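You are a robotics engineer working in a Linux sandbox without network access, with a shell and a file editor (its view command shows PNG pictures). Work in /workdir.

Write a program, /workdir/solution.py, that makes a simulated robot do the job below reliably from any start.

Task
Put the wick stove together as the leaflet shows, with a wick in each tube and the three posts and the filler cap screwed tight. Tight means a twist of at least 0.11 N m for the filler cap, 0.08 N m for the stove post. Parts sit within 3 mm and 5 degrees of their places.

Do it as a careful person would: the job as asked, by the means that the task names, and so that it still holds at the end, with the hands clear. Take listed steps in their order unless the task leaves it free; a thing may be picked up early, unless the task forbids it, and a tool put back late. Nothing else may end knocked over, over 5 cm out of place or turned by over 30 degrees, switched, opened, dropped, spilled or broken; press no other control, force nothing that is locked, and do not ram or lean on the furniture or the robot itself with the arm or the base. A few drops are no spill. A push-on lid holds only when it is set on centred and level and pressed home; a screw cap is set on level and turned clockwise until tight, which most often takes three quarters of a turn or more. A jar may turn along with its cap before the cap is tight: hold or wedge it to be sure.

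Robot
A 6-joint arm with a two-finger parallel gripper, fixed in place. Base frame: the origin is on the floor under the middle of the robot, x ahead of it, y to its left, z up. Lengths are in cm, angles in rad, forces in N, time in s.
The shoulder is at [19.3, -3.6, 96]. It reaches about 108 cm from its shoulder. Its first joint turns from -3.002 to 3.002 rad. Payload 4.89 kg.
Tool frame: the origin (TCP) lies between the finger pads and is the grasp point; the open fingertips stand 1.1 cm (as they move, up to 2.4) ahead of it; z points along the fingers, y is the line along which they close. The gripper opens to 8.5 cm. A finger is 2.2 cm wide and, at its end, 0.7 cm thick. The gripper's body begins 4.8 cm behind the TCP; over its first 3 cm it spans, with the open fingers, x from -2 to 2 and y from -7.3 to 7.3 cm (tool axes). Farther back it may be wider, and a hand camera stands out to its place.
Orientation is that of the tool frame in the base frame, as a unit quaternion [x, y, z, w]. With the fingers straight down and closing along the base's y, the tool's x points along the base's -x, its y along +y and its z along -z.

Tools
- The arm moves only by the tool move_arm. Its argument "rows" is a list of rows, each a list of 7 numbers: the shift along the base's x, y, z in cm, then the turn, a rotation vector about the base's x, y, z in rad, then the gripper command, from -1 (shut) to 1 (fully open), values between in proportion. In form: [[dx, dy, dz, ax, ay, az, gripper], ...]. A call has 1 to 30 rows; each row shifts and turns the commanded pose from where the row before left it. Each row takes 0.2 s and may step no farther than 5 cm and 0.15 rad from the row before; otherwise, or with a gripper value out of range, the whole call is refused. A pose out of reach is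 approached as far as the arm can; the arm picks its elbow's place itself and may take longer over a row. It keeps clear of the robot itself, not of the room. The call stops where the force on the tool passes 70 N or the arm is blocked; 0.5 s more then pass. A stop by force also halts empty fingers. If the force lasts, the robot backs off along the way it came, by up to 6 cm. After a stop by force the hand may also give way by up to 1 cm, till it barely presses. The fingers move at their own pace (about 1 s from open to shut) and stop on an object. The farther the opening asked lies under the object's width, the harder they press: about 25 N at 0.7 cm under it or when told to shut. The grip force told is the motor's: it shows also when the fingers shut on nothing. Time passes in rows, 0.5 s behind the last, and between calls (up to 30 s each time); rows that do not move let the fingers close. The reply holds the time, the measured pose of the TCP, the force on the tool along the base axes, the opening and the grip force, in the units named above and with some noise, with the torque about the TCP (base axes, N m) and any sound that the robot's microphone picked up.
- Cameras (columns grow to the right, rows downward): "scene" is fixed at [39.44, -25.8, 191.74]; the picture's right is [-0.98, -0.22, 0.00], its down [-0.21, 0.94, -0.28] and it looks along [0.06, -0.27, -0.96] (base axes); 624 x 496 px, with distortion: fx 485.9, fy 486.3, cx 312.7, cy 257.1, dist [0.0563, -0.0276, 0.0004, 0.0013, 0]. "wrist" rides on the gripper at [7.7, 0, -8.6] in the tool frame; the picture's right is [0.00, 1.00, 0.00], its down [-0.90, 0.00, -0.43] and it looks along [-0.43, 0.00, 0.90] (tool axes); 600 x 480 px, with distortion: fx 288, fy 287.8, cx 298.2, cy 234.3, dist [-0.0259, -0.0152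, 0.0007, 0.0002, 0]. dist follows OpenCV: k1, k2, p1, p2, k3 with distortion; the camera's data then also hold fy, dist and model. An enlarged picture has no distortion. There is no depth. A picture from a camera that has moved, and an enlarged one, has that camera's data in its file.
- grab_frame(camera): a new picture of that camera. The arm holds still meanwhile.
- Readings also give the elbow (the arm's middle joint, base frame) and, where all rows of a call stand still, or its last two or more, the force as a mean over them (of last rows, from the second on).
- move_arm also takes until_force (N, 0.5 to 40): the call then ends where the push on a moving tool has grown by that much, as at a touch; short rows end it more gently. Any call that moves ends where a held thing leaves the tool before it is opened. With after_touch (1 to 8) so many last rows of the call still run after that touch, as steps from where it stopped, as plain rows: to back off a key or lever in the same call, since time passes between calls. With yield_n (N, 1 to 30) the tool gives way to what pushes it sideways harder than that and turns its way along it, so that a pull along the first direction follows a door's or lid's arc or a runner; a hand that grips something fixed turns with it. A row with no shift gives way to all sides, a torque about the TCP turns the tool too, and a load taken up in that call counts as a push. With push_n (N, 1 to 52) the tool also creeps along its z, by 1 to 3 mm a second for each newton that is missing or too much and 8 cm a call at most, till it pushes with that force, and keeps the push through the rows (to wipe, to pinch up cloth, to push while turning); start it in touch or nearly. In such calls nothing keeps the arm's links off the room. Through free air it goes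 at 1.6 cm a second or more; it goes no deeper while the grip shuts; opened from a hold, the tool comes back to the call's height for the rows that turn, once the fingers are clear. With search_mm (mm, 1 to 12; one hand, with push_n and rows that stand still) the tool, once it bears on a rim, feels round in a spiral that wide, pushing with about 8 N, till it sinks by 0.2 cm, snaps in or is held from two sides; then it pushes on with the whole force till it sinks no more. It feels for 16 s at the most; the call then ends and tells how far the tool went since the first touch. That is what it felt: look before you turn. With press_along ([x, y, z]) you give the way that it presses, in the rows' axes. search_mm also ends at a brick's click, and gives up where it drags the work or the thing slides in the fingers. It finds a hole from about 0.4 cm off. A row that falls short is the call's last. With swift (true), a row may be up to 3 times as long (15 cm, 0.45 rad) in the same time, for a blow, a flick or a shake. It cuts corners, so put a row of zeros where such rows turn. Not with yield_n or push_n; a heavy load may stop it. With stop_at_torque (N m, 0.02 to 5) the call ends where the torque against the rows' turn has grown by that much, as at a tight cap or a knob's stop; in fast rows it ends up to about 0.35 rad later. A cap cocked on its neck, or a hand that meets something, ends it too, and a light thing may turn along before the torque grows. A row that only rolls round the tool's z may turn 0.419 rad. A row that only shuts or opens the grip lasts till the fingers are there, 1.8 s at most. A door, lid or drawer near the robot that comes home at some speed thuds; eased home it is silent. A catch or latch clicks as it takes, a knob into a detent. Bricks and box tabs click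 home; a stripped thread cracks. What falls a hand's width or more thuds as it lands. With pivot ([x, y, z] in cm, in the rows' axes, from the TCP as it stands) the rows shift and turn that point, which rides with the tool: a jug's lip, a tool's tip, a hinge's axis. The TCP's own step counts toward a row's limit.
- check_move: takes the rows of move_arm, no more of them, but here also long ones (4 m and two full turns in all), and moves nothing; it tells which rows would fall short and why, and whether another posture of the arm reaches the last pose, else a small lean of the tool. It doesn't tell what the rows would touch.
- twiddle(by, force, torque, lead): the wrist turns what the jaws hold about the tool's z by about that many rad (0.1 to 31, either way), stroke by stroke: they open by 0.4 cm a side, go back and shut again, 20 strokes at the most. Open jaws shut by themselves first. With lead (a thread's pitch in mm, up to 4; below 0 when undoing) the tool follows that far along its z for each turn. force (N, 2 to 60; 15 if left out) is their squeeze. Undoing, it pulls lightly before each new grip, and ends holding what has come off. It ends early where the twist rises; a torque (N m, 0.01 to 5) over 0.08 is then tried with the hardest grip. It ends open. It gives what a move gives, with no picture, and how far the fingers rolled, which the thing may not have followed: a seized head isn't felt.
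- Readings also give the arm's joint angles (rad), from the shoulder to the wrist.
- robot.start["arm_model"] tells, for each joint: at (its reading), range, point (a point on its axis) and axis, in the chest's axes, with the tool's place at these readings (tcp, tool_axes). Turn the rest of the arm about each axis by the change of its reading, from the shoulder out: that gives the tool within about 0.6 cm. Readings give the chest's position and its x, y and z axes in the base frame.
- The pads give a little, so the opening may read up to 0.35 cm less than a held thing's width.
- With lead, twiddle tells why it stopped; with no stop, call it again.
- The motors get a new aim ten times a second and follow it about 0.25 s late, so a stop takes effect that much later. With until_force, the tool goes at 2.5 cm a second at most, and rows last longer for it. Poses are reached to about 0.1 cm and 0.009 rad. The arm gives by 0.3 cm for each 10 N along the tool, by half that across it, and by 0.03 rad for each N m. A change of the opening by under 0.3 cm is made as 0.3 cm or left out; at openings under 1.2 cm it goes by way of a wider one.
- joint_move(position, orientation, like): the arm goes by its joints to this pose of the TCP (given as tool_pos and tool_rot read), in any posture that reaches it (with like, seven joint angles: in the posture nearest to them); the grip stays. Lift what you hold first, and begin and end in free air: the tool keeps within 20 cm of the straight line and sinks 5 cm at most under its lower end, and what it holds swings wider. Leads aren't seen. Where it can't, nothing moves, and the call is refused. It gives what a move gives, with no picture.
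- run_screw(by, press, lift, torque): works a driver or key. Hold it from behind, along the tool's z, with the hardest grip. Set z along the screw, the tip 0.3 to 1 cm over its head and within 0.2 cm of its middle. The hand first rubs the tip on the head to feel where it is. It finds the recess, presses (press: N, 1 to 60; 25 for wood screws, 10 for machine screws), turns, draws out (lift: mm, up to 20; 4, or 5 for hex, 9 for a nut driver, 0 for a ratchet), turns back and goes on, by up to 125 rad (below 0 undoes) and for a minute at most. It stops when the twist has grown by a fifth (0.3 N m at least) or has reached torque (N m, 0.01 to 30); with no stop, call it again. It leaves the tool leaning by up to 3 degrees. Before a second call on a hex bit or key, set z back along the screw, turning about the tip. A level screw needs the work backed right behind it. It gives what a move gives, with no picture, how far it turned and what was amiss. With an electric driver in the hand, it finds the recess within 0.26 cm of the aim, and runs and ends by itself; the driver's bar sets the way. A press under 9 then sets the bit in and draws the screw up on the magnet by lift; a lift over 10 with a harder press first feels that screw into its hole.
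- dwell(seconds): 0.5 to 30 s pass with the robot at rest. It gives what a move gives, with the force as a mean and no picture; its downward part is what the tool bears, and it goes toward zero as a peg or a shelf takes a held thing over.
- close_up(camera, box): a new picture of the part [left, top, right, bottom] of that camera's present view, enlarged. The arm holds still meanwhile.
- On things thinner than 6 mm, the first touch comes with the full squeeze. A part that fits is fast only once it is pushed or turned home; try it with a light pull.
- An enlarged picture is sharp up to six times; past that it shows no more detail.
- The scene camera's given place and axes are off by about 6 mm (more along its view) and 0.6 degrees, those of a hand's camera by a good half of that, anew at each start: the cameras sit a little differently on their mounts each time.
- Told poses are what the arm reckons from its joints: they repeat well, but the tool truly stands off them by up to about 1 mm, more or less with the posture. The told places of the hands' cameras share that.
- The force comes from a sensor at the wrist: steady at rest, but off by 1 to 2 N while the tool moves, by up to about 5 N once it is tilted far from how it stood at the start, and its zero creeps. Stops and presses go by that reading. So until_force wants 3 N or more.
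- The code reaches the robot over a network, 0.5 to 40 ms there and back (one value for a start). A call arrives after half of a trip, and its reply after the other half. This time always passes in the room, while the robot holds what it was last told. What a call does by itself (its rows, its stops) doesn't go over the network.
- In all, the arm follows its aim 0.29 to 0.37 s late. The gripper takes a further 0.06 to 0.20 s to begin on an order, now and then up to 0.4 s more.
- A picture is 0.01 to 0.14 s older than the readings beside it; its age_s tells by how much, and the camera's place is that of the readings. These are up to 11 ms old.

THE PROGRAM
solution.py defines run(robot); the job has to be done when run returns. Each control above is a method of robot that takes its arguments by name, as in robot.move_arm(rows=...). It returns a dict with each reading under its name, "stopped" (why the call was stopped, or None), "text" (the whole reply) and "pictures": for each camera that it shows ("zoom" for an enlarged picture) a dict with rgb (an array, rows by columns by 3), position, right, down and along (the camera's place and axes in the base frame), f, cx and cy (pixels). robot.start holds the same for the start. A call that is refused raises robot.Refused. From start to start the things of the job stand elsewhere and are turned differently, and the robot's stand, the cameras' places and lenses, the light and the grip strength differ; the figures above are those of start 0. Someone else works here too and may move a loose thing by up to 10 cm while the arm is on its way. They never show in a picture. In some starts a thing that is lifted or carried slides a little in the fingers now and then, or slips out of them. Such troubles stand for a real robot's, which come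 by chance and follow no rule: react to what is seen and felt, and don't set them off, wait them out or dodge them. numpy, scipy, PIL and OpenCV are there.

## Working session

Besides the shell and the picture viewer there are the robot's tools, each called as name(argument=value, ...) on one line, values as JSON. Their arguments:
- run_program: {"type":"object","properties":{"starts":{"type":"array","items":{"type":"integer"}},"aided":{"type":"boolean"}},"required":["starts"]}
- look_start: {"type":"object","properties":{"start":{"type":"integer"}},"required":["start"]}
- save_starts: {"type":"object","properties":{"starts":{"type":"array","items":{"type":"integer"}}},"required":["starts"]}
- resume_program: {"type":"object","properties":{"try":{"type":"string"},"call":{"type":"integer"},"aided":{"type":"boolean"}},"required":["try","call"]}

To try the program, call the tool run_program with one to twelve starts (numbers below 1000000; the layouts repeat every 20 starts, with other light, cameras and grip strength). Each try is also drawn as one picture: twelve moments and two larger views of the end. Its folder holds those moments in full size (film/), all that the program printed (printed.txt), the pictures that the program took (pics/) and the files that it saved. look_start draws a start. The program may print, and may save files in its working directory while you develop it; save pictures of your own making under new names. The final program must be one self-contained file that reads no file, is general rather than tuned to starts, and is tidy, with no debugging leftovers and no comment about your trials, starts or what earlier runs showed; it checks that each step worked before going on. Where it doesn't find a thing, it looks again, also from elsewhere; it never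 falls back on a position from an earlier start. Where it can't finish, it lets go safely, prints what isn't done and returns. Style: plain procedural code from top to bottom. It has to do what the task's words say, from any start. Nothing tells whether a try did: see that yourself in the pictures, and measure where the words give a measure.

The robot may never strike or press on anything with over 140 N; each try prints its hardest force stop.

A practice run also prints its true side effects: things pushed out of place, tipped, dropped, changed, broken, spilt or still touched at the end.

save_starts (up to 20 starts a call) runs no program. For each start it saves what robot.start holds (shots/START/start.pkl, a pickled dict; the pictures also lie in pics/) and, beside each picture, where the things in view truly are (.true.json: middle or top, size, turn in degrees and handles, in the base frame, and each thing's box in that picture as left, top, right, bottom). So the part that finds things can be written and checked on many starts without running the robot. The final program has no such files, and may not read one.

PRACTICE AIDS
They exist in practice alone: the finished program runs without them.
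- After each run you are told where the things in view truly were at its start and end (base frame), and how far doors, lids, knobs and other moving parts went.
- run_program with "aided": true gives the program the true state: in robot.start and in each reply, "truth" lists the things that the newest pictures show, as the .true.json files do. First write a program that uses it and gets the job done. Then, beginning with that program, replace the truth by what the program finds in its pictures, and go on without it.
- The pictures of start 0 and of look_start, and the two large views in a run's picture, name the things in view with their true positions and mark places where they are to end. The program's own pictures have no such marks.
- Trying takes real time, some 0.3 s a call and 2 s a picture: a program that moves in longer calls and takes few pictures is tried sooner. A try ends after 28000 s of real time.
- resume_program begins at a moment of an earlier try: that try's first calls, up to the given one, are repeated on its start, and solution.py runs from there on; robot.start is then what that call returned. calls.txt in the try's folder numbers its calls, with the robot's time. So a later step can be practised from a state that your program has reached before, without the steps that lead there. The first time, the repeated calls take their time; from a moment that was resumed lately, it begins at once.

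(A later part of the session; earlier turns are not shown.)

```bash
cd /workdir; ls; ls dev runs; cat dev/p1_arm.py
```

```text
dev
pics
runs
shots
solution.py
start0
view
dev:
cal14.pkl
cal2.pkl
cal7.pkl
devlib.py
geo.py
mont.py
mt.py
p1_arm.py
p2_vision.py
p3_parts.py
probe1.py
probe2.py
probe3.py
t1.py
t2.py
t3.py
t4.py
t5.py
t6.py
t7.py
tankpose2.pkl

runs:
002_start1
003_start2
004_start2
005_start2
006_start14
006_start2
006_start7
007_start2
008_start14
009_start0
009_start1
009_start10
009_start15
009_start18
009_start7
"""Assembles the wick stove in the order of its leaflet.

Lengths are in cm, angles in rad. A pose is a pair (position, rotation matrix).
"""
from types import SimpleNamespace

import cv2
import numpy as np
from scipy.spatial.transform import Rotation

# ---------------------------------------------------------------- poses

UP = np.array([0.0, 0.0, 1.0])
FINGERS_DOWN = np.diag([-1.0, 1.0, -1.0])


def turn(vector):
    return Rotation.from_rotvec(vector).as_matrix()


def turn_between(start, end):
    return Rotation.from_matrix(end @ start.T).as_rotvec()


def spin(angle):
    return turn(angle * UP)


def ray(angle):
    return np.array([np.cos(angle), np.sin(angle), 0.0])


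def wrap(angle, period=2 * np.pi):
    return (angle + period / 2) % period - period / 2


def bearing(vector):
    return np.arctan2(vector[1], vector[0])


def flat_distance(a, b):
    return np.linalg.norm((np.asarray(a) - np.asarray(b))[..., :2], axis=-1)


def chain(a, b):
    return a[0] + a[1] @ b[0], a[1] @ b[1]


def invert(pose):
    return -pose[1].T @ pose[0], pose[1].T


def carry(pose, points):
    return pose[0] + np.asarray(points) @ pose[1].T


def shifted(pose, shift):
    return pose[0] + shift, pose[1]


def tilt_of(pose):
    return np.arccos(np.clip(pose[1][2, 2], -1, 1))


def hand_turn(heading, lean=0.0):
    """Fingers down, camera facing along heading; lean swings the fingers that way."""
    return spin(heading) @ FINGERS_DOWN @ turn([0.0, -lean, 0.0])


def heading_of(rotation):
    return bearing(rotation[:, 1]) - np.pi / 2


# ---------------------------------------------------------------- the arm

FULL_OPENING = 8.5
BASE_AXIS = np.array([6.0, 0.0, 96.0])
SIDE_OFFSET = 13.4
ARM_LENGTH = 81.7
WRIST_LINK, HAND_LENGTH = 10.0, 24.2
ROLL_RANGE = 2.9

arm = SimpleNamespace(robot=None, reply=None, pose=None, grip=1.0, bias=np.zeros(3),
                      mount=None, mount_fix=np.zeros(6))


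class Trouble(Exception):
    """A step did not work out."""


def tip_length(opening):
    """How far the fingertips stand ahead of the TCP."""
    return 5.7 * np.sqrt(1 - (opening / 11.4 - 0.103) ** 2) - 3.27


def arm_heading(position):
    """The hand's heading at which the last joint is in the middle of its range."""
    out = position - BASE_AXIS
    return bearing(out) - np.arcsin(SIDE_OFFSET / max(np.hypot(*out[:2]), 20.0))


def roll_of(pose):
    return wrap(heading_of(pose[1]) - arm_heading(pose[0]))


def wrist_points(pose):
    """Where the two outer wrist joints lie for this pose of the TCP."""
    outer = pose[0] - HAND_LENGTH * pose[1][:, 2]
    side = ray(arm_heading(outer) + np.pi / 2)
    link = np.cross(pose[1][:, 2], side)
    inner = outer - WRIST_LINK * link / np.linalg.norm(link)
    return outer, inner, side


def reachable(pose, spare=1.0):
    _, inner, side = wrist_points(pose)
    stretch = np.linalg.norm(inner - SIDE_OFFSET * side - BASE_AXIS)
    return 25 < stretch < ARM_LENGTH - spare and abs(roll_of(pose)) < ROLL_RANGE


def take_reply(reply):
    arm.reply = reply
    arm.pose = (np.array(reply["tool_pos"]) + arm.bias,
                Rotation.from_quat(reply["tool_rot"]).as_matrix())
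    return reply


def send(rows, **options):
    """Runs the rows; tells why they were stopped, if they were."""
    rows = [[float(x) for x in row] for row in rows]
    for first in range(0, len(rows), 30):
        if take_reply(arm.robot.move_arm(rows=rows[first:first + 30], **options))["stopped"]:
            break
    return arm.reply["stopped"]


def rows_through(poses, step):
    """Rows from the present pose through the given ones, turning the way the wrist can."""
    rows, last = [], arm.pose
    for goal in poses:
        first = last
        headings = [arm_heading(p[0]) + roll_of(p) for p in (first, goal)]
        leans = [spin(-h) @ p[1] for h, p in zip(headings, (first, goal))]
        swing = turn_between(*leans)
        angle = np.hypot(headings[1] - headings[0], np.linalg.norm(swing))
        count = int(max(np.linalg.norm(goal[0] - first[0]) / step, angle / 0.14)) + 1
        for part in np.arange(1, count + 1) / count:
            pose = (first[0] + part * (goal[0] - first[0]),
                    spin(headings[0] + part * (headings[1] - headings[0]))
                    @ turn(part * swing) @ leans[0])
            rows.append([*(pose[0] - last[0]), *turn_between(last[1], pose[1]), arm.grip])
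            last = pose
    return rows


def move(*poses, step=4.5, **options):
    return send(rows_through(poses, step), **options)


def settle(pose):
    """Trims away what is left between the hand and a pose that it has just gone to."""
    for _ in range(3):
        if (np.linalg.norm(pose[0] - arm.pose[0]) < 0.06
                and np.linalg.norm(turn_between(arm.pose[1], pose[1])) < 0.007):
            break
        move(pose)


def set_opening(opening):
    arm.grip = float(np.clip(2 * opening / FULL_OPENING - 1, -1, 1))
    send([[0, 0, 0, 0, 0, 0, arm.grip]])
    return arm.reply["width"]


def wrench():
    """Force and torque on the tool at rest."""
    take_reply(arm.robot.dwell(seconds=0.5))
    return np.array(arm.reply["ft_force"]), np.array(arm.reply["wrist_torque"])
```

```bash
cd /workdir; cat dev/p2_vision.py; cat dev/p3_parts.py; cat dev/devlib.py; cat dev/mt.py
```

```text
# ---------------------------------------------------------------- shapes
# A shape has solids, which hide what lies behind them, and edges to look for in pictures.


def barrel(radius, low, high, bore=0.0, at=(0.0, 0.0)):
    return SimpleNamespace(round=True, radius=radius, bore=bore, low=low, high=high,
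                           at=np.array([at[0], at[1], 0.0]))


def brick(low, high, angle=0.0):
    return SimpleNamespace(round=False, low=np.array(low, float), high=np.array(high, float),
                           axes=spin(angle))


def hoop(radius, z, at=(0.0, 0.0)):
    """Points and tangents of a level circle."""
    count = int(np.clip(14 * radius, 20, 90))
    angles = (np.arange(count) + 0.5) * 2 * np.pi / count
    cos, sin, zero = np.cos(angles), np.sin(angles), np.zeros(count)
    return np.stack([at[0] + radius * cos, at[1] + radius * sin, z + zero, -sin, cos, zero], 1)


def line(start, end, count=12):
    along = np.subtract(end, start)
    points = start + np.outer((np.arange(count) + 0.5) / count, along)
    return np.hstack([points, np.tile(along / np.linalg.norm(along), (count, 1))])


def shape(solids, edges, flanks=()):
    """Flanks are barrels whose two outlines count as edges, too."""
    return SimpleNamespace(solids=list(solids), edges=np.vstack(edges), flanks=list(flanks))


def slab_span(start, along, low, high):
    """The part of each segment that lies between two planes."""
    along = np.where(np.abs(along) < 1e-9, 1e-9, along)
    a, b = (low - start) / along, (high - start) / along
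    return np.minimum(a, b), np.maximum(a, b)


def hidden(points, eye, solids, shrink=0.02):
    """Tells for each point whether a solid stands between it and the eye."""
    blocked = np.zeros(len(points), bool)
    for solid in solids:
        if solid.round:
            start, along = points - solid.at, eye - points
            enter, leave = slab_span(start[:, 2], along[:, 2], solid.low + shrink, solid.high - shrink)
            enter, leave = np.maximum(enter, 0), np.minimum(leave, 1)
            start, along = start[:, :2], along[:, :2]
            closest = -(start * along).sum(1) / ((along * along).sum(1) + 1e-9)
            near, first, last = (np.linalg.norm(start + t[:, None] * along, axis=1)
                                 for t in (np.clip(closest, enter, leave), enter, leave))
            blocked |= ((enter < leave) & (near < solid.radius - shrink)
                        & (np.maximum(first, last) > solid.bore + shrink * (solid.bore > 0)))
        else:
            enter, leave = slab_span(points @ solid.axes, (eye - points) @ solid.axes,
                                     solid.low + shrink, solid.high - shrink)
            blocked |= np.maximum(enter.max(1), 0) < np.minimum(leave.min(1), 1)
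    return blocked


def hand_solids(opening):
    """Fingers, links and palm in the tool frame."""
    half, tip = opening / 2, tip_length(opening)
    solids = [brick((-3.8, -4.3, -14), (3.8, 4.3, -5.6))]
    for angle in (0, np.pi):
        solids.append(brick((-1.25, half - 0.06, tip - 4.0), (1.25, half + 1.4, tip + 0.12), angle))
        solids.append(brick((-2.1, 0.4 * half, -9.0), (2.1, 7.4, tip - 4.3), angle))
    return solids


def outline(view, form, pose):
    """The edge points of a shape that the view can see, and their tangents, in its own frame."""
    eye = carry(invert(pose), view.pose[0])
    edges = [form.edges]
    for flank in form.flanks:
        distance = flat_distance(eye, flank.at)
        if distance > 1.5 * flank.radius:
            for side in (-1, 1):
                angle = bearing(eye - flank.at) + side * np.arccos(flank.radius / distance)
                foot = flank.at + flank.radius * ray(angle)
                count = int(np.clip(5 * (flank.high - flank.low), 6, 30))
                edges.append(line(foot + flank.low * UP, foot + flank.high * UP, count))
    edges = np.vstack(edges)
    edges = edges[~hidden(edges[:, :3], eye, form.solids)]
    points = carry(pose, edges[:, :3])
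    keep = in_view(view, points, 4)
    for place, solids in view.blockers:
        back = invert(place)
        keep &= ~hidden(carry(back, points), carry(back, view.pose[0]), solids)
    return edges[keep, :3], edges[keep, 3:]


# ---------------------------------------------------------------- pictures


def make_view(picture):
    axes = np.array([picture["right"], picture["down"], picture["along"]], float).T
    told = (np.array(picture["position"], float), Rotation.from_matrix(axes).as_matrix())
    rgb = np.asarray(picture["rgb"], np.float32)
    smooth, level = cv2.GaussianBlur(rgb, (0, 0), 0.8), cv2.GaussianBlur(rgb, (0, 0), 4) + 15
    slopes = [cv2.Sobel(smooth, -1, *order) / (8 * level) for order in ((1, 0), (0, 1))]
    return SimpleNamespace(
        rgb=rgb, slopes=slopes, told=told, pose=told, blockers=[],
        focal=np.array([picture["f"], picture.get("fy", picture["f"])]),
        centre=np.array([picture["cx"], picture["cy"]]), dist=picture.get("dist"))


def project(view, points):
    local = (points - view.pose[0]) @ view.pose[1]
    flat = local[..., :2] / np.maximum(local[..., 2:], 1e-3)
    if view.dist is not None:
        k1, k2, p1, p2 = view.dist[:4]
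        x, y = np.clip(flat[..., 0], -9, 9), np.clip(flat[..., 1], -9, 9)
        r2 = np.minimum(x * x + y * y, 2.2)
        scale = 1 + k1 * r2 + k2 * r2 * r2
        flat = np.stack([x * scale + 2 * p1 * x * y + p2 * (r2 + 2 * x * x),
                         y * scale + 2 * p2 * x * y + p1 * (r2 + 2 * y * y)], -1)
    return flat * view.focal + view.centre


def in_view(view, points, margin=0):
    pixels = project(view, points)
    return ((pixels >= margin) & (pixels <= np.array(view.rgb.shape[1::-1]) - 1 - margin)).all(-1)


def pixel_size(view, point):
    return (point - view.pose[0]) @ view.pose[1][:, 2] / view.focal[0]


def sample(image, pixels):
    """The image at an array of pixel places with two leading axes."""
    return cv2.remap(image, pixels.astype(np.float32), None, cv2.INTER_LINEAR)


def normals_in(view, points, tangents):
    along = project(view, points + 0.01 * tangents) - project(view, points)
    along /= np.linalg.norm(along, axis=-1, keepdims=True) + 1e-9
    return np.stack([along[..., 1], -along[..., 0]], -1)


def edge_field(gx, gy, soft=0.06):
    """Edge direction as a doubled angle, with a length that saturates with the contrast."""
    xx, xy, yy = (gx * gx).sum(-1), (gx * gy).sum(-1), (gy * gy).sum(-1)
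    strength = np.sqrt(xx + yy) + 1e-6
    return np.dstack([xx - yy, 2 * xy]) / (strength * (strength + soft))[..., None]


# ---------------------------------------------------------------- fitting shapes to pictures


def sweep(views, form, poses, shifts, step):
    """The best of the poses, each tried at all the shifts, which lie a step apart."""
    scores = np.zeros((len(poses), len(shifts)))
    for view in views:
        blur = max(0.4 * step / pixel_size(view, poses[0][0]), 0.5)
        field = cv2.GaussianBlur(edge_field(*view.slopes), (0, 0), blur)
        for score, pose in zip(scores, poses):
            points, tangents = outline(view, form, pose)
            if len(points) < 10:
                continue
            every = len(points) // 350 + 1
            points = carry(pose, points[::every])
            nx, ny = normals_in(view, points, tangents[::every] @ pose[1].T).T
            seen = sample(field, project(view, points + shifts[:, None]))
            score += (seen[..., 0] * (nx * nx - ny * ny) + seen[..., 1] * 2 * nx * ny).mean(1)
    best, shift = np.unravel_index(scores.argmax(), scores.shape)
    return shifted(poses[best], shifts[shift])


def grid(step, *spans):
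    """Shifts on a lattice that reaches out to each of the given vectors, either way."""
    shifts = np.zeros((1, 3))
    for span in spans:
        count = int(np.ceil(np.linalg.norm(span) / step))
        offsets = np.outer(np.linspace(-1, 1, 2 * count + 1), span)
        shifts = (shifts[:, None] + offsets).reshape(-1, 3)
    return shifts


def match_edges(view, form, pose, reach):
    """For each visible edge point: the nearest clear edge in the picture, and a weight."""
    local, tangents = outline(view, form, pose)
    if len(local) == 0:
        return local, np.zeros((0, 2)), np.zeros((0, 2)), np.zeros(0)
    points = carry(pose, local)
    pixels, normals = project(view, points), normals_in(view, points, tangents @ pose[1].T)
    along = normals[:, ::-1] * (-1, 1)
    offsets = np.arange(-reach - 1, reach + 1.01, 0.5)
    probes = pixels[:, None] + offsets[:, None] * normals[:, None]
    gx, gy = (sum(sample(slope, probes + k * along[:, None]) for k in (-1.5, 0, 1.5)) / 3
              for slope in view.slopes)
    across, lengthwise = (np.linalg.norm(gx * d[:, :1, None] + gy * d[:, 1:, None], axis=2)
                          for d in (normals, along))
    before, middle, after = across[:, :-2], across[:, 1:-1], across[:, 2:]
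    peak = (middle >= before) & (middle > after) & (lengthwise[:, 1:-1] < 0.6 * middle)
    clarity = peak * np.clip(middle - 0.015, 0, None) / (middle + 0.04)
    best = (clarity * np.exp(-(offsets[1:-1] / reach) ** 2)).argmax(1)
    before, middle, after, weight = (a[np.arange(len(best)), best] for a in (before, middle, after, clarity))
    offset = offsets[best + 1] + np.clip(0.25 * (after - before) / (2 * middle - before - after + 1e-9), -0.5, 0.5)
    return local, pixels + offset[:, None] * normals, normals, weight


def solve(misses, weights, values, spreads, scale):
    """Robust least squares; each value is drawn toward zero according to its spread."""
    values, free = values.copy(), np.flatnonzero(spreads)
    for _ in range(4):
        miss = misses(values)
        slope = np.stack([(misses(values + 1e-4 * np.eye(len(values))[k]) - miss) / 1e-4 for k in free], 1)
        trust = weights / (1 + (miss / scale) ** 2) ** 2
        pull = 1 / spreads[free] ** 2
        values[free] -= np.linalg.solve(slope.T @ (trust[:, None] * slope) + np.diag(pull),
                                        slope.T @ (trust * miss) + pull * values[free])
    return values


def refine(views, form, pose, spreads, axes=np.eye(3), reach=5.0, pivot=None):
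    """Fits the pose to the edges. Spreads: how far it may shift and turn about the axes.

    Returns the pose and the share of its visible edges that the pictures bear out.
    """
    pivot = pose[0] if pivot is None else pivot

    def posed(values):
        swing = turn(axes @ values[3:])
        return pivot + swing @ (pose[0] - pivot) + axes @ values[:3], swing @ pose[1]

    def misses(values):
        place = posed(values)
        return np.concatenate([((project(view, carry(place, local)) - found) * normals).sum(1)
                               for view, (local, found, normals, _) in zip(views, matches)])

    values = np.zeros(6)
    for width in (reach, max(0.5 * reach, 2.5), 2.5, 2.0):
        matches = [match_edges(view, form, posed(values), width) for view in views]
        weights = np.concatenate([match[3] for match in matches])
        if len(weights) < 15:
            return pose, 0.0
        values = solve(misses, weights, values, np.asarray(spreads, float), 0.6 * width)
    return posed(values), float(np.mean((np.abs(misses(values)) < 1.2) & (weights > 0.15)))


# ---------------------------------------------------------------- the parts
# Each part has its origin in the middle of its underside.

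TUBES = [3.7 * ray(np.pi / 8 + k * np.pi / 4) for k in range(8)]
STUDS = [8.21 * ray(np.pi / 3 + k * 2 * np.pi / 3) for k in range(3)]
NECK = np.array([8.0, 0.0, 0.0])
TANK_TOP, WASHER_TOP, NECK_TOP, STUD_TOP, BOSS_TOP, TUBE_TOP = 6.0, 6.3, 7.4, 7.5, 8.0, 9.2
PLATE_HOLES = [3.7 * ray(k * np.pi / 4) for k in range(8)]
PLATE_FLOOR = 0.4
FINS = [k * 2 * np.pi / 3 for k in range(3)]
SHOULDER = 13.5
BLOCK_FLOOR = 0.5


def tank_shape():
    solids = [barrel(9.9, 0, 5.7), barrel(2.39, 6, BOSS_TOP), barrel(1.05, 6, NECK_TOP, 0.76, NECK)]
    edges = [hoop(9.97, 5.68), hoop(2.39, 7.96), hoop(1.6, WASHER_TOP, NECK),
             hoop(1.05, NECK_TOP, NECK), hoop(0.76, NECK_TOP, NECK)]
    for at in TUBES:
        solids.append(barrel(0.565, 6, TUBE_TOP, 0.395, at))
        edges += [hoop(0.565, TUBE_TOP, at), hoop(0.395, TUBE_TOP, at)]
    for at in STUDS:
        solids.append(barrel(0.27, 6, 7.3, at=at))
        edges.append(hoop(0.9, WASHER_TOP, at))
    return shape(solids, edges)


def plate_shape():
    solids = [barrel(6.05, 0, 0.9, 5.85), barrel(6.05, 0, 0.4), barrel(4.92, 0, 0.8, 4.75),
              barrel(2.62, 0, 0.8), barrel(2.4, 0, 1.1), barrel(1.17, 0, 2.72)]
    circles = [(6.05, 0), (6.05, 0.9), (5.85, 0.9), (5.85, 0.4), (4.92, 0.8), (4.92, 0.4), (4.75, 0.8),
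               (4.75, 0.4), (2.62, 0.4), (2.62, 0.8), (2.4, 1.1), (1.17, 2.72)]
    return shape(solids, [hoop(*c) for c in circles] + [hoop(0.63, 0.4, at) for at in PLATE_HOLES])


def ring_shape():
    solids = [barrel(9.72, 0, 0.35, 6.61)]
    edges = [hoop(radius, z) for radius in (9.72, 6.61) for z in (0, 0.35)]
    for angle in FINS:
        solids.append(brick((4.65, -0.38, 0.35), (9.65, 0.38, 2.35), angle))
        corners = np.array([[4.65, -0.38, 2.35], [9.65, -0.38, 2.35], [9.65, 0.38, 2.35], [4.65, 0.38, 2.35]])
        corners = corners @ spin(angle).T
        edges += [line(corners[k - 1], corners[k], (4, 24)[k % 2]) for k in range(4)]
        edges.append(hoop(0.39, 0.35, 8.21 * ray(angle + np.pi / 3)))
    return shape(solids, edges)


def sleeve_shape(radius, bore, height):
    wall = barrel(radius, 0, height, bore)
    return shape([wall], [hoop(radius, height), hoop(bore, height), hoop(radius, 0), hoop(bore, 0)], [wall])


def cap_shape():
    body = barrel(1.475, 0, 1.52)
    return shape([body], [hoop(1.475, 0), hoop(1.475, 1.52)], [barrel(1.475, 0.2, 1.3)])


def spreader_shape():
    return shape([barrel(3.2, 0.8, 1.1), barrel(0.85, 1.1, 2.85)],
                 [hoop(3.2, 0.8), hoop(3.2, 1.1), hoop(0.9, 1.4), hoop(0.85, 2.85)], [barrel(0.9, 1.5, 2.7)])


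def wick_shape():
    body = barrel(0.365, 0.35, 5.25)
    return shape([body, barrel(0.235, 0, 5.6)], [hoop(0.235, 5.6), hoop(0.235, 0), hoop(0.365, 0.35)], [body])


def post_shape():
    body, pin = barrel(0.735, 0, SHOULDER), barrel(0.3, SHOULDER, 14.3)
    return shape([body, pin], [hoop(0.735, 0), hoop(0.735, SHOULDER), hoop(0.3, SHOULDER), hoop(0.12, 14.8)],
                 [body, pin])


def block_shape(length, width, height, slots, bore):
    corners = np.array([[1, 1, 0], [-1, 1, 0], [-1, -1, 0], [1, -1, 0]]) * (length / 2, width / 2, 0)
    edges = [line(corners[k - 1] + z * UP, corners[k] + z * UP, 30) for k in range(4) for z in (0, height)]
    return shape([brick(corners[2], corners[0] + height * UP)], edges + [hoop(bore, height, at) for at in slots])


def part(name, form, radius, height, period=0.0, marks=(), **more):
    """Period: the turn after which the part looks the same (0 for a round one).

    Marks: what tells it from afar, as (colour or "edge", height, inner radius, outer radius, weight).
    """
    return SimpleNamespace(name=name, form=form, radius=radius, height=height, period=period, marks=marks, **more)


WICK_SLOTS = [np.array([x, y, BLOCK_FLOOR]) for x in (-5.4, -1.8, 1.8, 5.4) for y in (-1.9, 1.9)]
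POST_SLOTS = [np.array([x, 0.0, BLOCK_FLOOR]) for x in (-5.0, 0.0, 5.0)]

TANK = part("tank", tank_shape(), 10.2, 9.2, 2 * np.pi,
            [("green", 5.8, 6.0, 9.5, 1), ("green", 5.8, 12.5, 14, -0.7), ("green", 8, 0, 2, -0.3)])
CAP = part("filler cap", cap_shape(), 1.5, 1.6, 0,
           [("red", 1.2, 0, 1.3, 1), ("red", 1.2, 2.4, 4, -1.5), ("yellow", 1.2, 2.4, 4, -1.5)])
PLATE = part("burner plate", plate_shape(), 6.05, 2.8, np.pi / 4,
             [("edge", 0.6, 5.9, 6.2, 0.7), ("dark", 0.6, 0, 5.6, 0.6), ("dark", 0.6, 7.2, 8.2, -0.5),
              ("green", 0.6, 0, 5.6, -1)])
NARROW = part("narrow chimney", sleeve_shape(2.86, 2.69, 7.0), 2.86, 7.0, 0,
              [("edge", 7, 2.6, 2.95, 0.8), ("dark", 7, 0, 2.5, 0.6), ("dark", 3.5, 5, 6.5, -0.6),
               ("green", 7, 0, 2.5, -1)])
SPREADER = part("flame spreader", spreader_shape(), 3.2, 3.0, 0,
                [("yellow", 1.1, 0, 3.0, 1), ("yellow", 1.1, 4.2, 6, -1.5)])
MIDDLE = part("middle chimney", sleeve_shape(4.66, 4.48, 8.8), 4.66, 8.8, 0,
              [("edge", 8.8, 4.35, 4.8, 1.1), ("dark", 8.8, 0, 4, 0.3), ("green", 8.8, 0, 4, -1)])
JACKET = part("green jacket", sleeve_shape(5.755, 5.59, 10.6), 5.76, 10.6, 0,
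              [("edge", 10.6, 5.45, 5.9, 0.8), ("green", 10.6, 4.6, 5.7, 0.7), ("green", 5, 10, 12, -0.7)])
RING = part("pan ring", ring_shape(), 9.72, 2.5, 2 * np.pi / 3,
            [("dark", 0.3, 7, 9.3, 1), ("dark", 0.3, 0, 4.2, -0.5), ("dark", 0.3, 10.8, 12, -0.5)])
WICK = part("wick", wick_shape(), 0.37, 5.6)
POST = part("post", post_shape(), 0.74, 14.8)
WICK_BLOCK = part("wick block", block_shape(14.2, 7.2, 2.6, WICK_SLOTS, 0.45), 8.0, 6.1, np.pi,
                  [("wood", 2.6, 0, 3.4, 0.6), ("wood", 2.6, 3.4, 5.5, 0.6), ("wood", 2.6, 9, 11, -1.2)],
                  slots=WICK_SLOTS, holds=WICK)
POST_BLOCK = part("post block", block_shape(14.0, 4.4, 2.8, POST_SLOTS, 0.85), 7.3, 15.3, np.pi,
                  [("wood", 2.8, 0, 2.0, 0.7), ("wood", 2.8, 4.5, 6.8, 1.0), ("wood", 2.8, 8.5, 10.5, -2)],
                  slots=POST_SLOTS, holds=POST)
LAID_OUT = [TANK, CAP, PLATE, WICK_BLOCK, NARROW, SPREADER, MIDDLE, JACKET, POST_BLOCK, RING]


import pickle,sys,json,time
for _f in ('p1_arm.py','p2_vision.py'): exec(open('/workdir/dev/'+_f).read())
from mt import mont
np.set_printoptions(suppress=True,precision=3,linewidth=200)
def oldviews(run,name,st):
    x=pickle.load(open(f'/workdir/dev/cal{st}.pkl','rb')); V=[]
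    for l in pickle.load(open(f'/workdir/runs/{run}_start{st}/log.pkl','rb')):
        if l[0]!=name: continue
        v=make_view(l[3] if run!='007' else l[2])
        if np.linalg.norm(v.told[0][2])<150: v.pose=chain(v.told,(x[:3],turn(-x[3:6])))
        V.append(v)
    return V,x
def draw(v,form,pose,gain=1.3,k=2):
    im=cv2.resize((v.rgb[...,::-1]*gain).clip(0,255).astype(np.uint8),None,fx=k,fy=k,interpolation=cv2.INTER_CUBIC)
    P,_=outline(v,form,pose)
    for u in project(v,carry(pose,P)): cv2.circle(im,tuple(np.round(((u+.5)*k-.5)*16).astype(int)),20,(255,0,255),-1,cv2.LINE_AA,4)
    return im
def fitdims(V,make,x0,pose,spreads=None,reach=5):
    """make(x)->shape ; fits dims x plus xy/yaw"""
    x=np.r_[x0,0,0,0].astype(float); base=x.copy(); n=len(x0)
    sp=np.r_[np.ones(n)*.3 if spreads is None else spreads,.3,.3,.02]
    P=lambda x:(pose[0]+[x[n],x[n+1],0],spin(x[n+2])@pose[1])
    for w in (reach,reach,3,2.5,2,2):
        f=make(x[:n]); M=[]
        for v in V:
            loc,found,nor,wt=match_edges(v,f,P(x),w)
            d=np.linalg.norm(loc[:,None]-f.edges[None,:,:3],axis=2); ok=d.min(1)<1e-9
            M.append((d.argmin(1)[ok],found[ok],nor[ok],wt[ok]))
        def mis(d):
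            e=make((base+d)[:n]).edges[:,:3]; e=carry(P(base+d),e)
            return np.concatenate([((project(v,e[m[0]])-m[1])*m[2]).sum(1) for v,m in zip(V,M)])
        W=np.concatenate([m[3] for m in M]); x=base+solve(mis,W,x-base,sp,.6*w)
    return x[:n],P(x),np.mean((np.abs(mis(x-base))<1.2)&(W>.15))
_hoop=hoop
def H(r,z,at=(0,0),n=60):
    a=(np.arange(n)+.5)*2*np.pi/n; c,s=np.cos(a),np.sin(a)
    return np.stack([at[0]+r*c,at[1]+r*s,z+0*a,-s,c,0*a],1)
import cv2,numpy as np,sys
def mont(ims,name,cols=3,size=(600,480)):
    ims=[cv2.resize(i,size,interpolation=cv2.INTER_AREA) for i in ims]
    while len(ims)%cols: ims.append(ims[0]*0)
    cv2.imwrite(f'/workdir/view/{name}.png',np.vstack([np.hstack(ims[i:i+cols]) for i in range(0,len(ims),cols)]))
if __name__=='__main__':
    mont([cv2.imread(f) for f in sys.argv[3:]],sys.argv[1],int(sys.argv[2]))
```

View /workdir/start0/pics/000_scene.png

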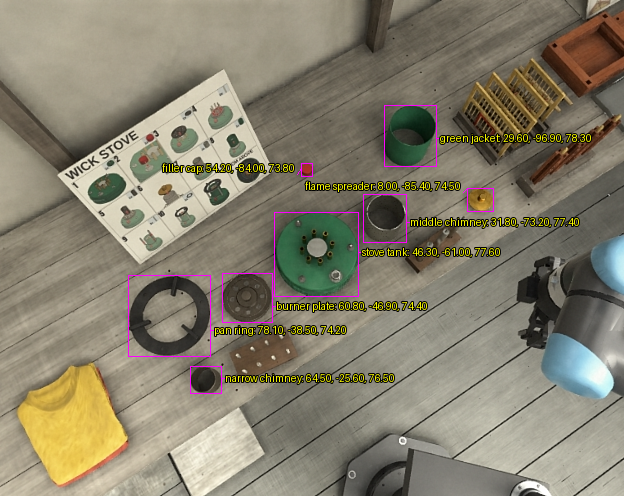

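```bash
cd /workdir; ls runs/009_start0 runs/009_start0/pics; cat dev/probe3.py; python3 - <<'E'
import json
t=json.load(open('shots/0/pics/000_scene.true.json'))
for x in (t if isinstance(t,list) else t['things']): print(x)
E
python3 dev/mt.py ov 3 $(ls runs/009_start0/pics/*wrist*.png | tail -3) $(ls runs/009_start1/pics/*wrist*.png | tail -3) $(ls runs/009_start10/pics/*wrist*.png | tail -3)
```

```text
runs/009_start0:
calls.txt
film
film.png
log.pkl
pics
printed.txt
solution.py

runs/009_start0/pics:
000_scene.json
000_scene.png
000_wrist.json
000_wrist.png
004_wrist.json
004_wrist.png
007_wrist.json
007_wrist.png
011_wrist.json
011_wrist.png
import pickle
def run(robot):
    arm.robot=robot; take_reply(robot.start); log=[]
    T={t['name']:np.array(t['centre']) for t in robot.start['truth']}
    move((np.r_[arm.pose[0][:2],110],arm.pose[1]))
    az=bearing(T['stove tank']-BASE_AXIS)
    for a in (.5,0,-.5):
        p=(np.r_[(BASE_AXIS+66*ray(az+a))[:2],119],hand_turn(az+a,.1)); move(p)
        log.append(('over',0,0,robot.grab_frame(camera='wrist')['pictures']['wrist'])); wrench(); log.append(('truth',arm.reply['truth'],reachable(p),arm.pose[0]-p[0]))
    pickle.dump(log,open('log.pkl','wb'))
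{'name': 'stove tank', 'centre': [46.3, -61.0, 77.6], 'size': [20.4, 20.4, 9.2], 'yaw': -133.0, 'tilt': 0, 'foot_top_z': [73.0, 82.2], 'box': [274, 212, 358, 296]}
{'name': 'burner plate', 'centre': [60.8, -46.9, 74.4], 'size': [12.1, 12.1, 2.8], 'yaw': -138.0, 'tilt': 0, 'foot_top_z': [73.0, 75.8], 'box': [222, 273, 272, 322]}
{'name': 'stiff wick', 'centre': [56.3, -29.4, 76.3], 'size': [0.8, 0.7, 5.6], 'yaw': -142.0, 'tilt': 0, 'foot_top_z': [73.5, 79.1]}
{'name': 'stiff wick', 'centre': [53.4, -31.6, 76.3], 'size': [0.8, 0.7, 5.6], 'yaw': -142.0, 'tilt': 0, 'foot_top_z': [73.5, 79.1]}
{'name': 'stiff wick', 'centre': [50.6, -33.8, 76.3], 'size': [0.8, 0.7, 5.6], 'yaw': -142.0, 'tilt': 0, 'foot_top_z': [73.5, 79.1]}
{'name': 'stiff wick', 'centre': [47.7, -36.0, 76.3], 'size': [0.8, 0.7, 5.6], 'yaw': -142.0, 'tilt': 0, 'foot_top_z': [73.5, 79.1]}
{'name': 'stiff wick', 'centre': [58.6, -32.4, 76.3], 'size': [0.8, 0.7, 5.6], 'yaw': -142.0, 'tilt': 0, 'foot_top_z': [73.5, 79.1]}
{'name': 'stiff wick', 'centre': [55.8, -34.6, 76.3], 'size': [0.8, 0.7, 5.6], 'yaw': -142.0, 'tilt': 0, 'foot_top_z': [73.5, 79.1]}
{'name': 'stiff wick', 'centre': [52.9, -36.8, 76.3], 'size': [0.8, 0.7, 5.6], 'yaw': -142.0, 'tilt': 0, 'foot_top_z': [73.5, 79.1]}
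{'name': 'stiff wick', 'centre': [50.1, -39.0, 76.3], 'size': [0.8, 0.7, 5.6], 'yaw': -142.0, 'tilt': 0, 'foot_top_z': [73.5, 79.1]}
{'name': 'narrow chimney', 'centre': [64.5, -25.6, 76.5], 'size': [5.7, 5.7, 7.0], 'yaw': -162.0, 'tilt': 0, 'foot_top_z': [73.0, 80.0], 'box': [190, 366, 221, 393]}
{'name': 'middle chimney', 'centre': [31.8, -73.2, 77.4], 'size': [9.3, 9.3, 8.8], 'yaw': -134.0, 'tilt': 0, 'foot_top_z': [73.0, 81.8], 'box': [363, 194, 406, 242]}
{'name': 'green jacket', 'centre': [29.6, -96.9, 78.3], 'size': [11.6, 11.6, 10.6], 'yaw': -94.0, 'tilt': 0, 'foot_top_z': [73.0, 83.6], 'box': [384, 105, 436, 166]}
{'name': 'flame spreader', 'centre': [8.0, -85.4, 74.5], 'size': [6.4, 6.4, 3.0], 'yaw': -5.0, 'tilt': 0, 'foot_top_z': [73.0, 76.0], 'box': [467, 188, 493, 211]}
{'name': 'pan ring', 'centre': [78.1, -38.5, 74.2], 'size': [19.4, 19.2, 2.5], 'yaw': -115.0, 'tilt': 0, 'foot_top_z': [73.0, 75.5], 'box': [128, 275, 210, 356]}
{'name': 'filler cap', 'centre': [54.2, -84.0, 73.8], 'size': [3.0, 3.0, 1.6], 'yaw': -68.0, 'tilt': 0, 'foot_top_z': [73.0, 74.6], 'box': [301, 163, 312, 176]}
```

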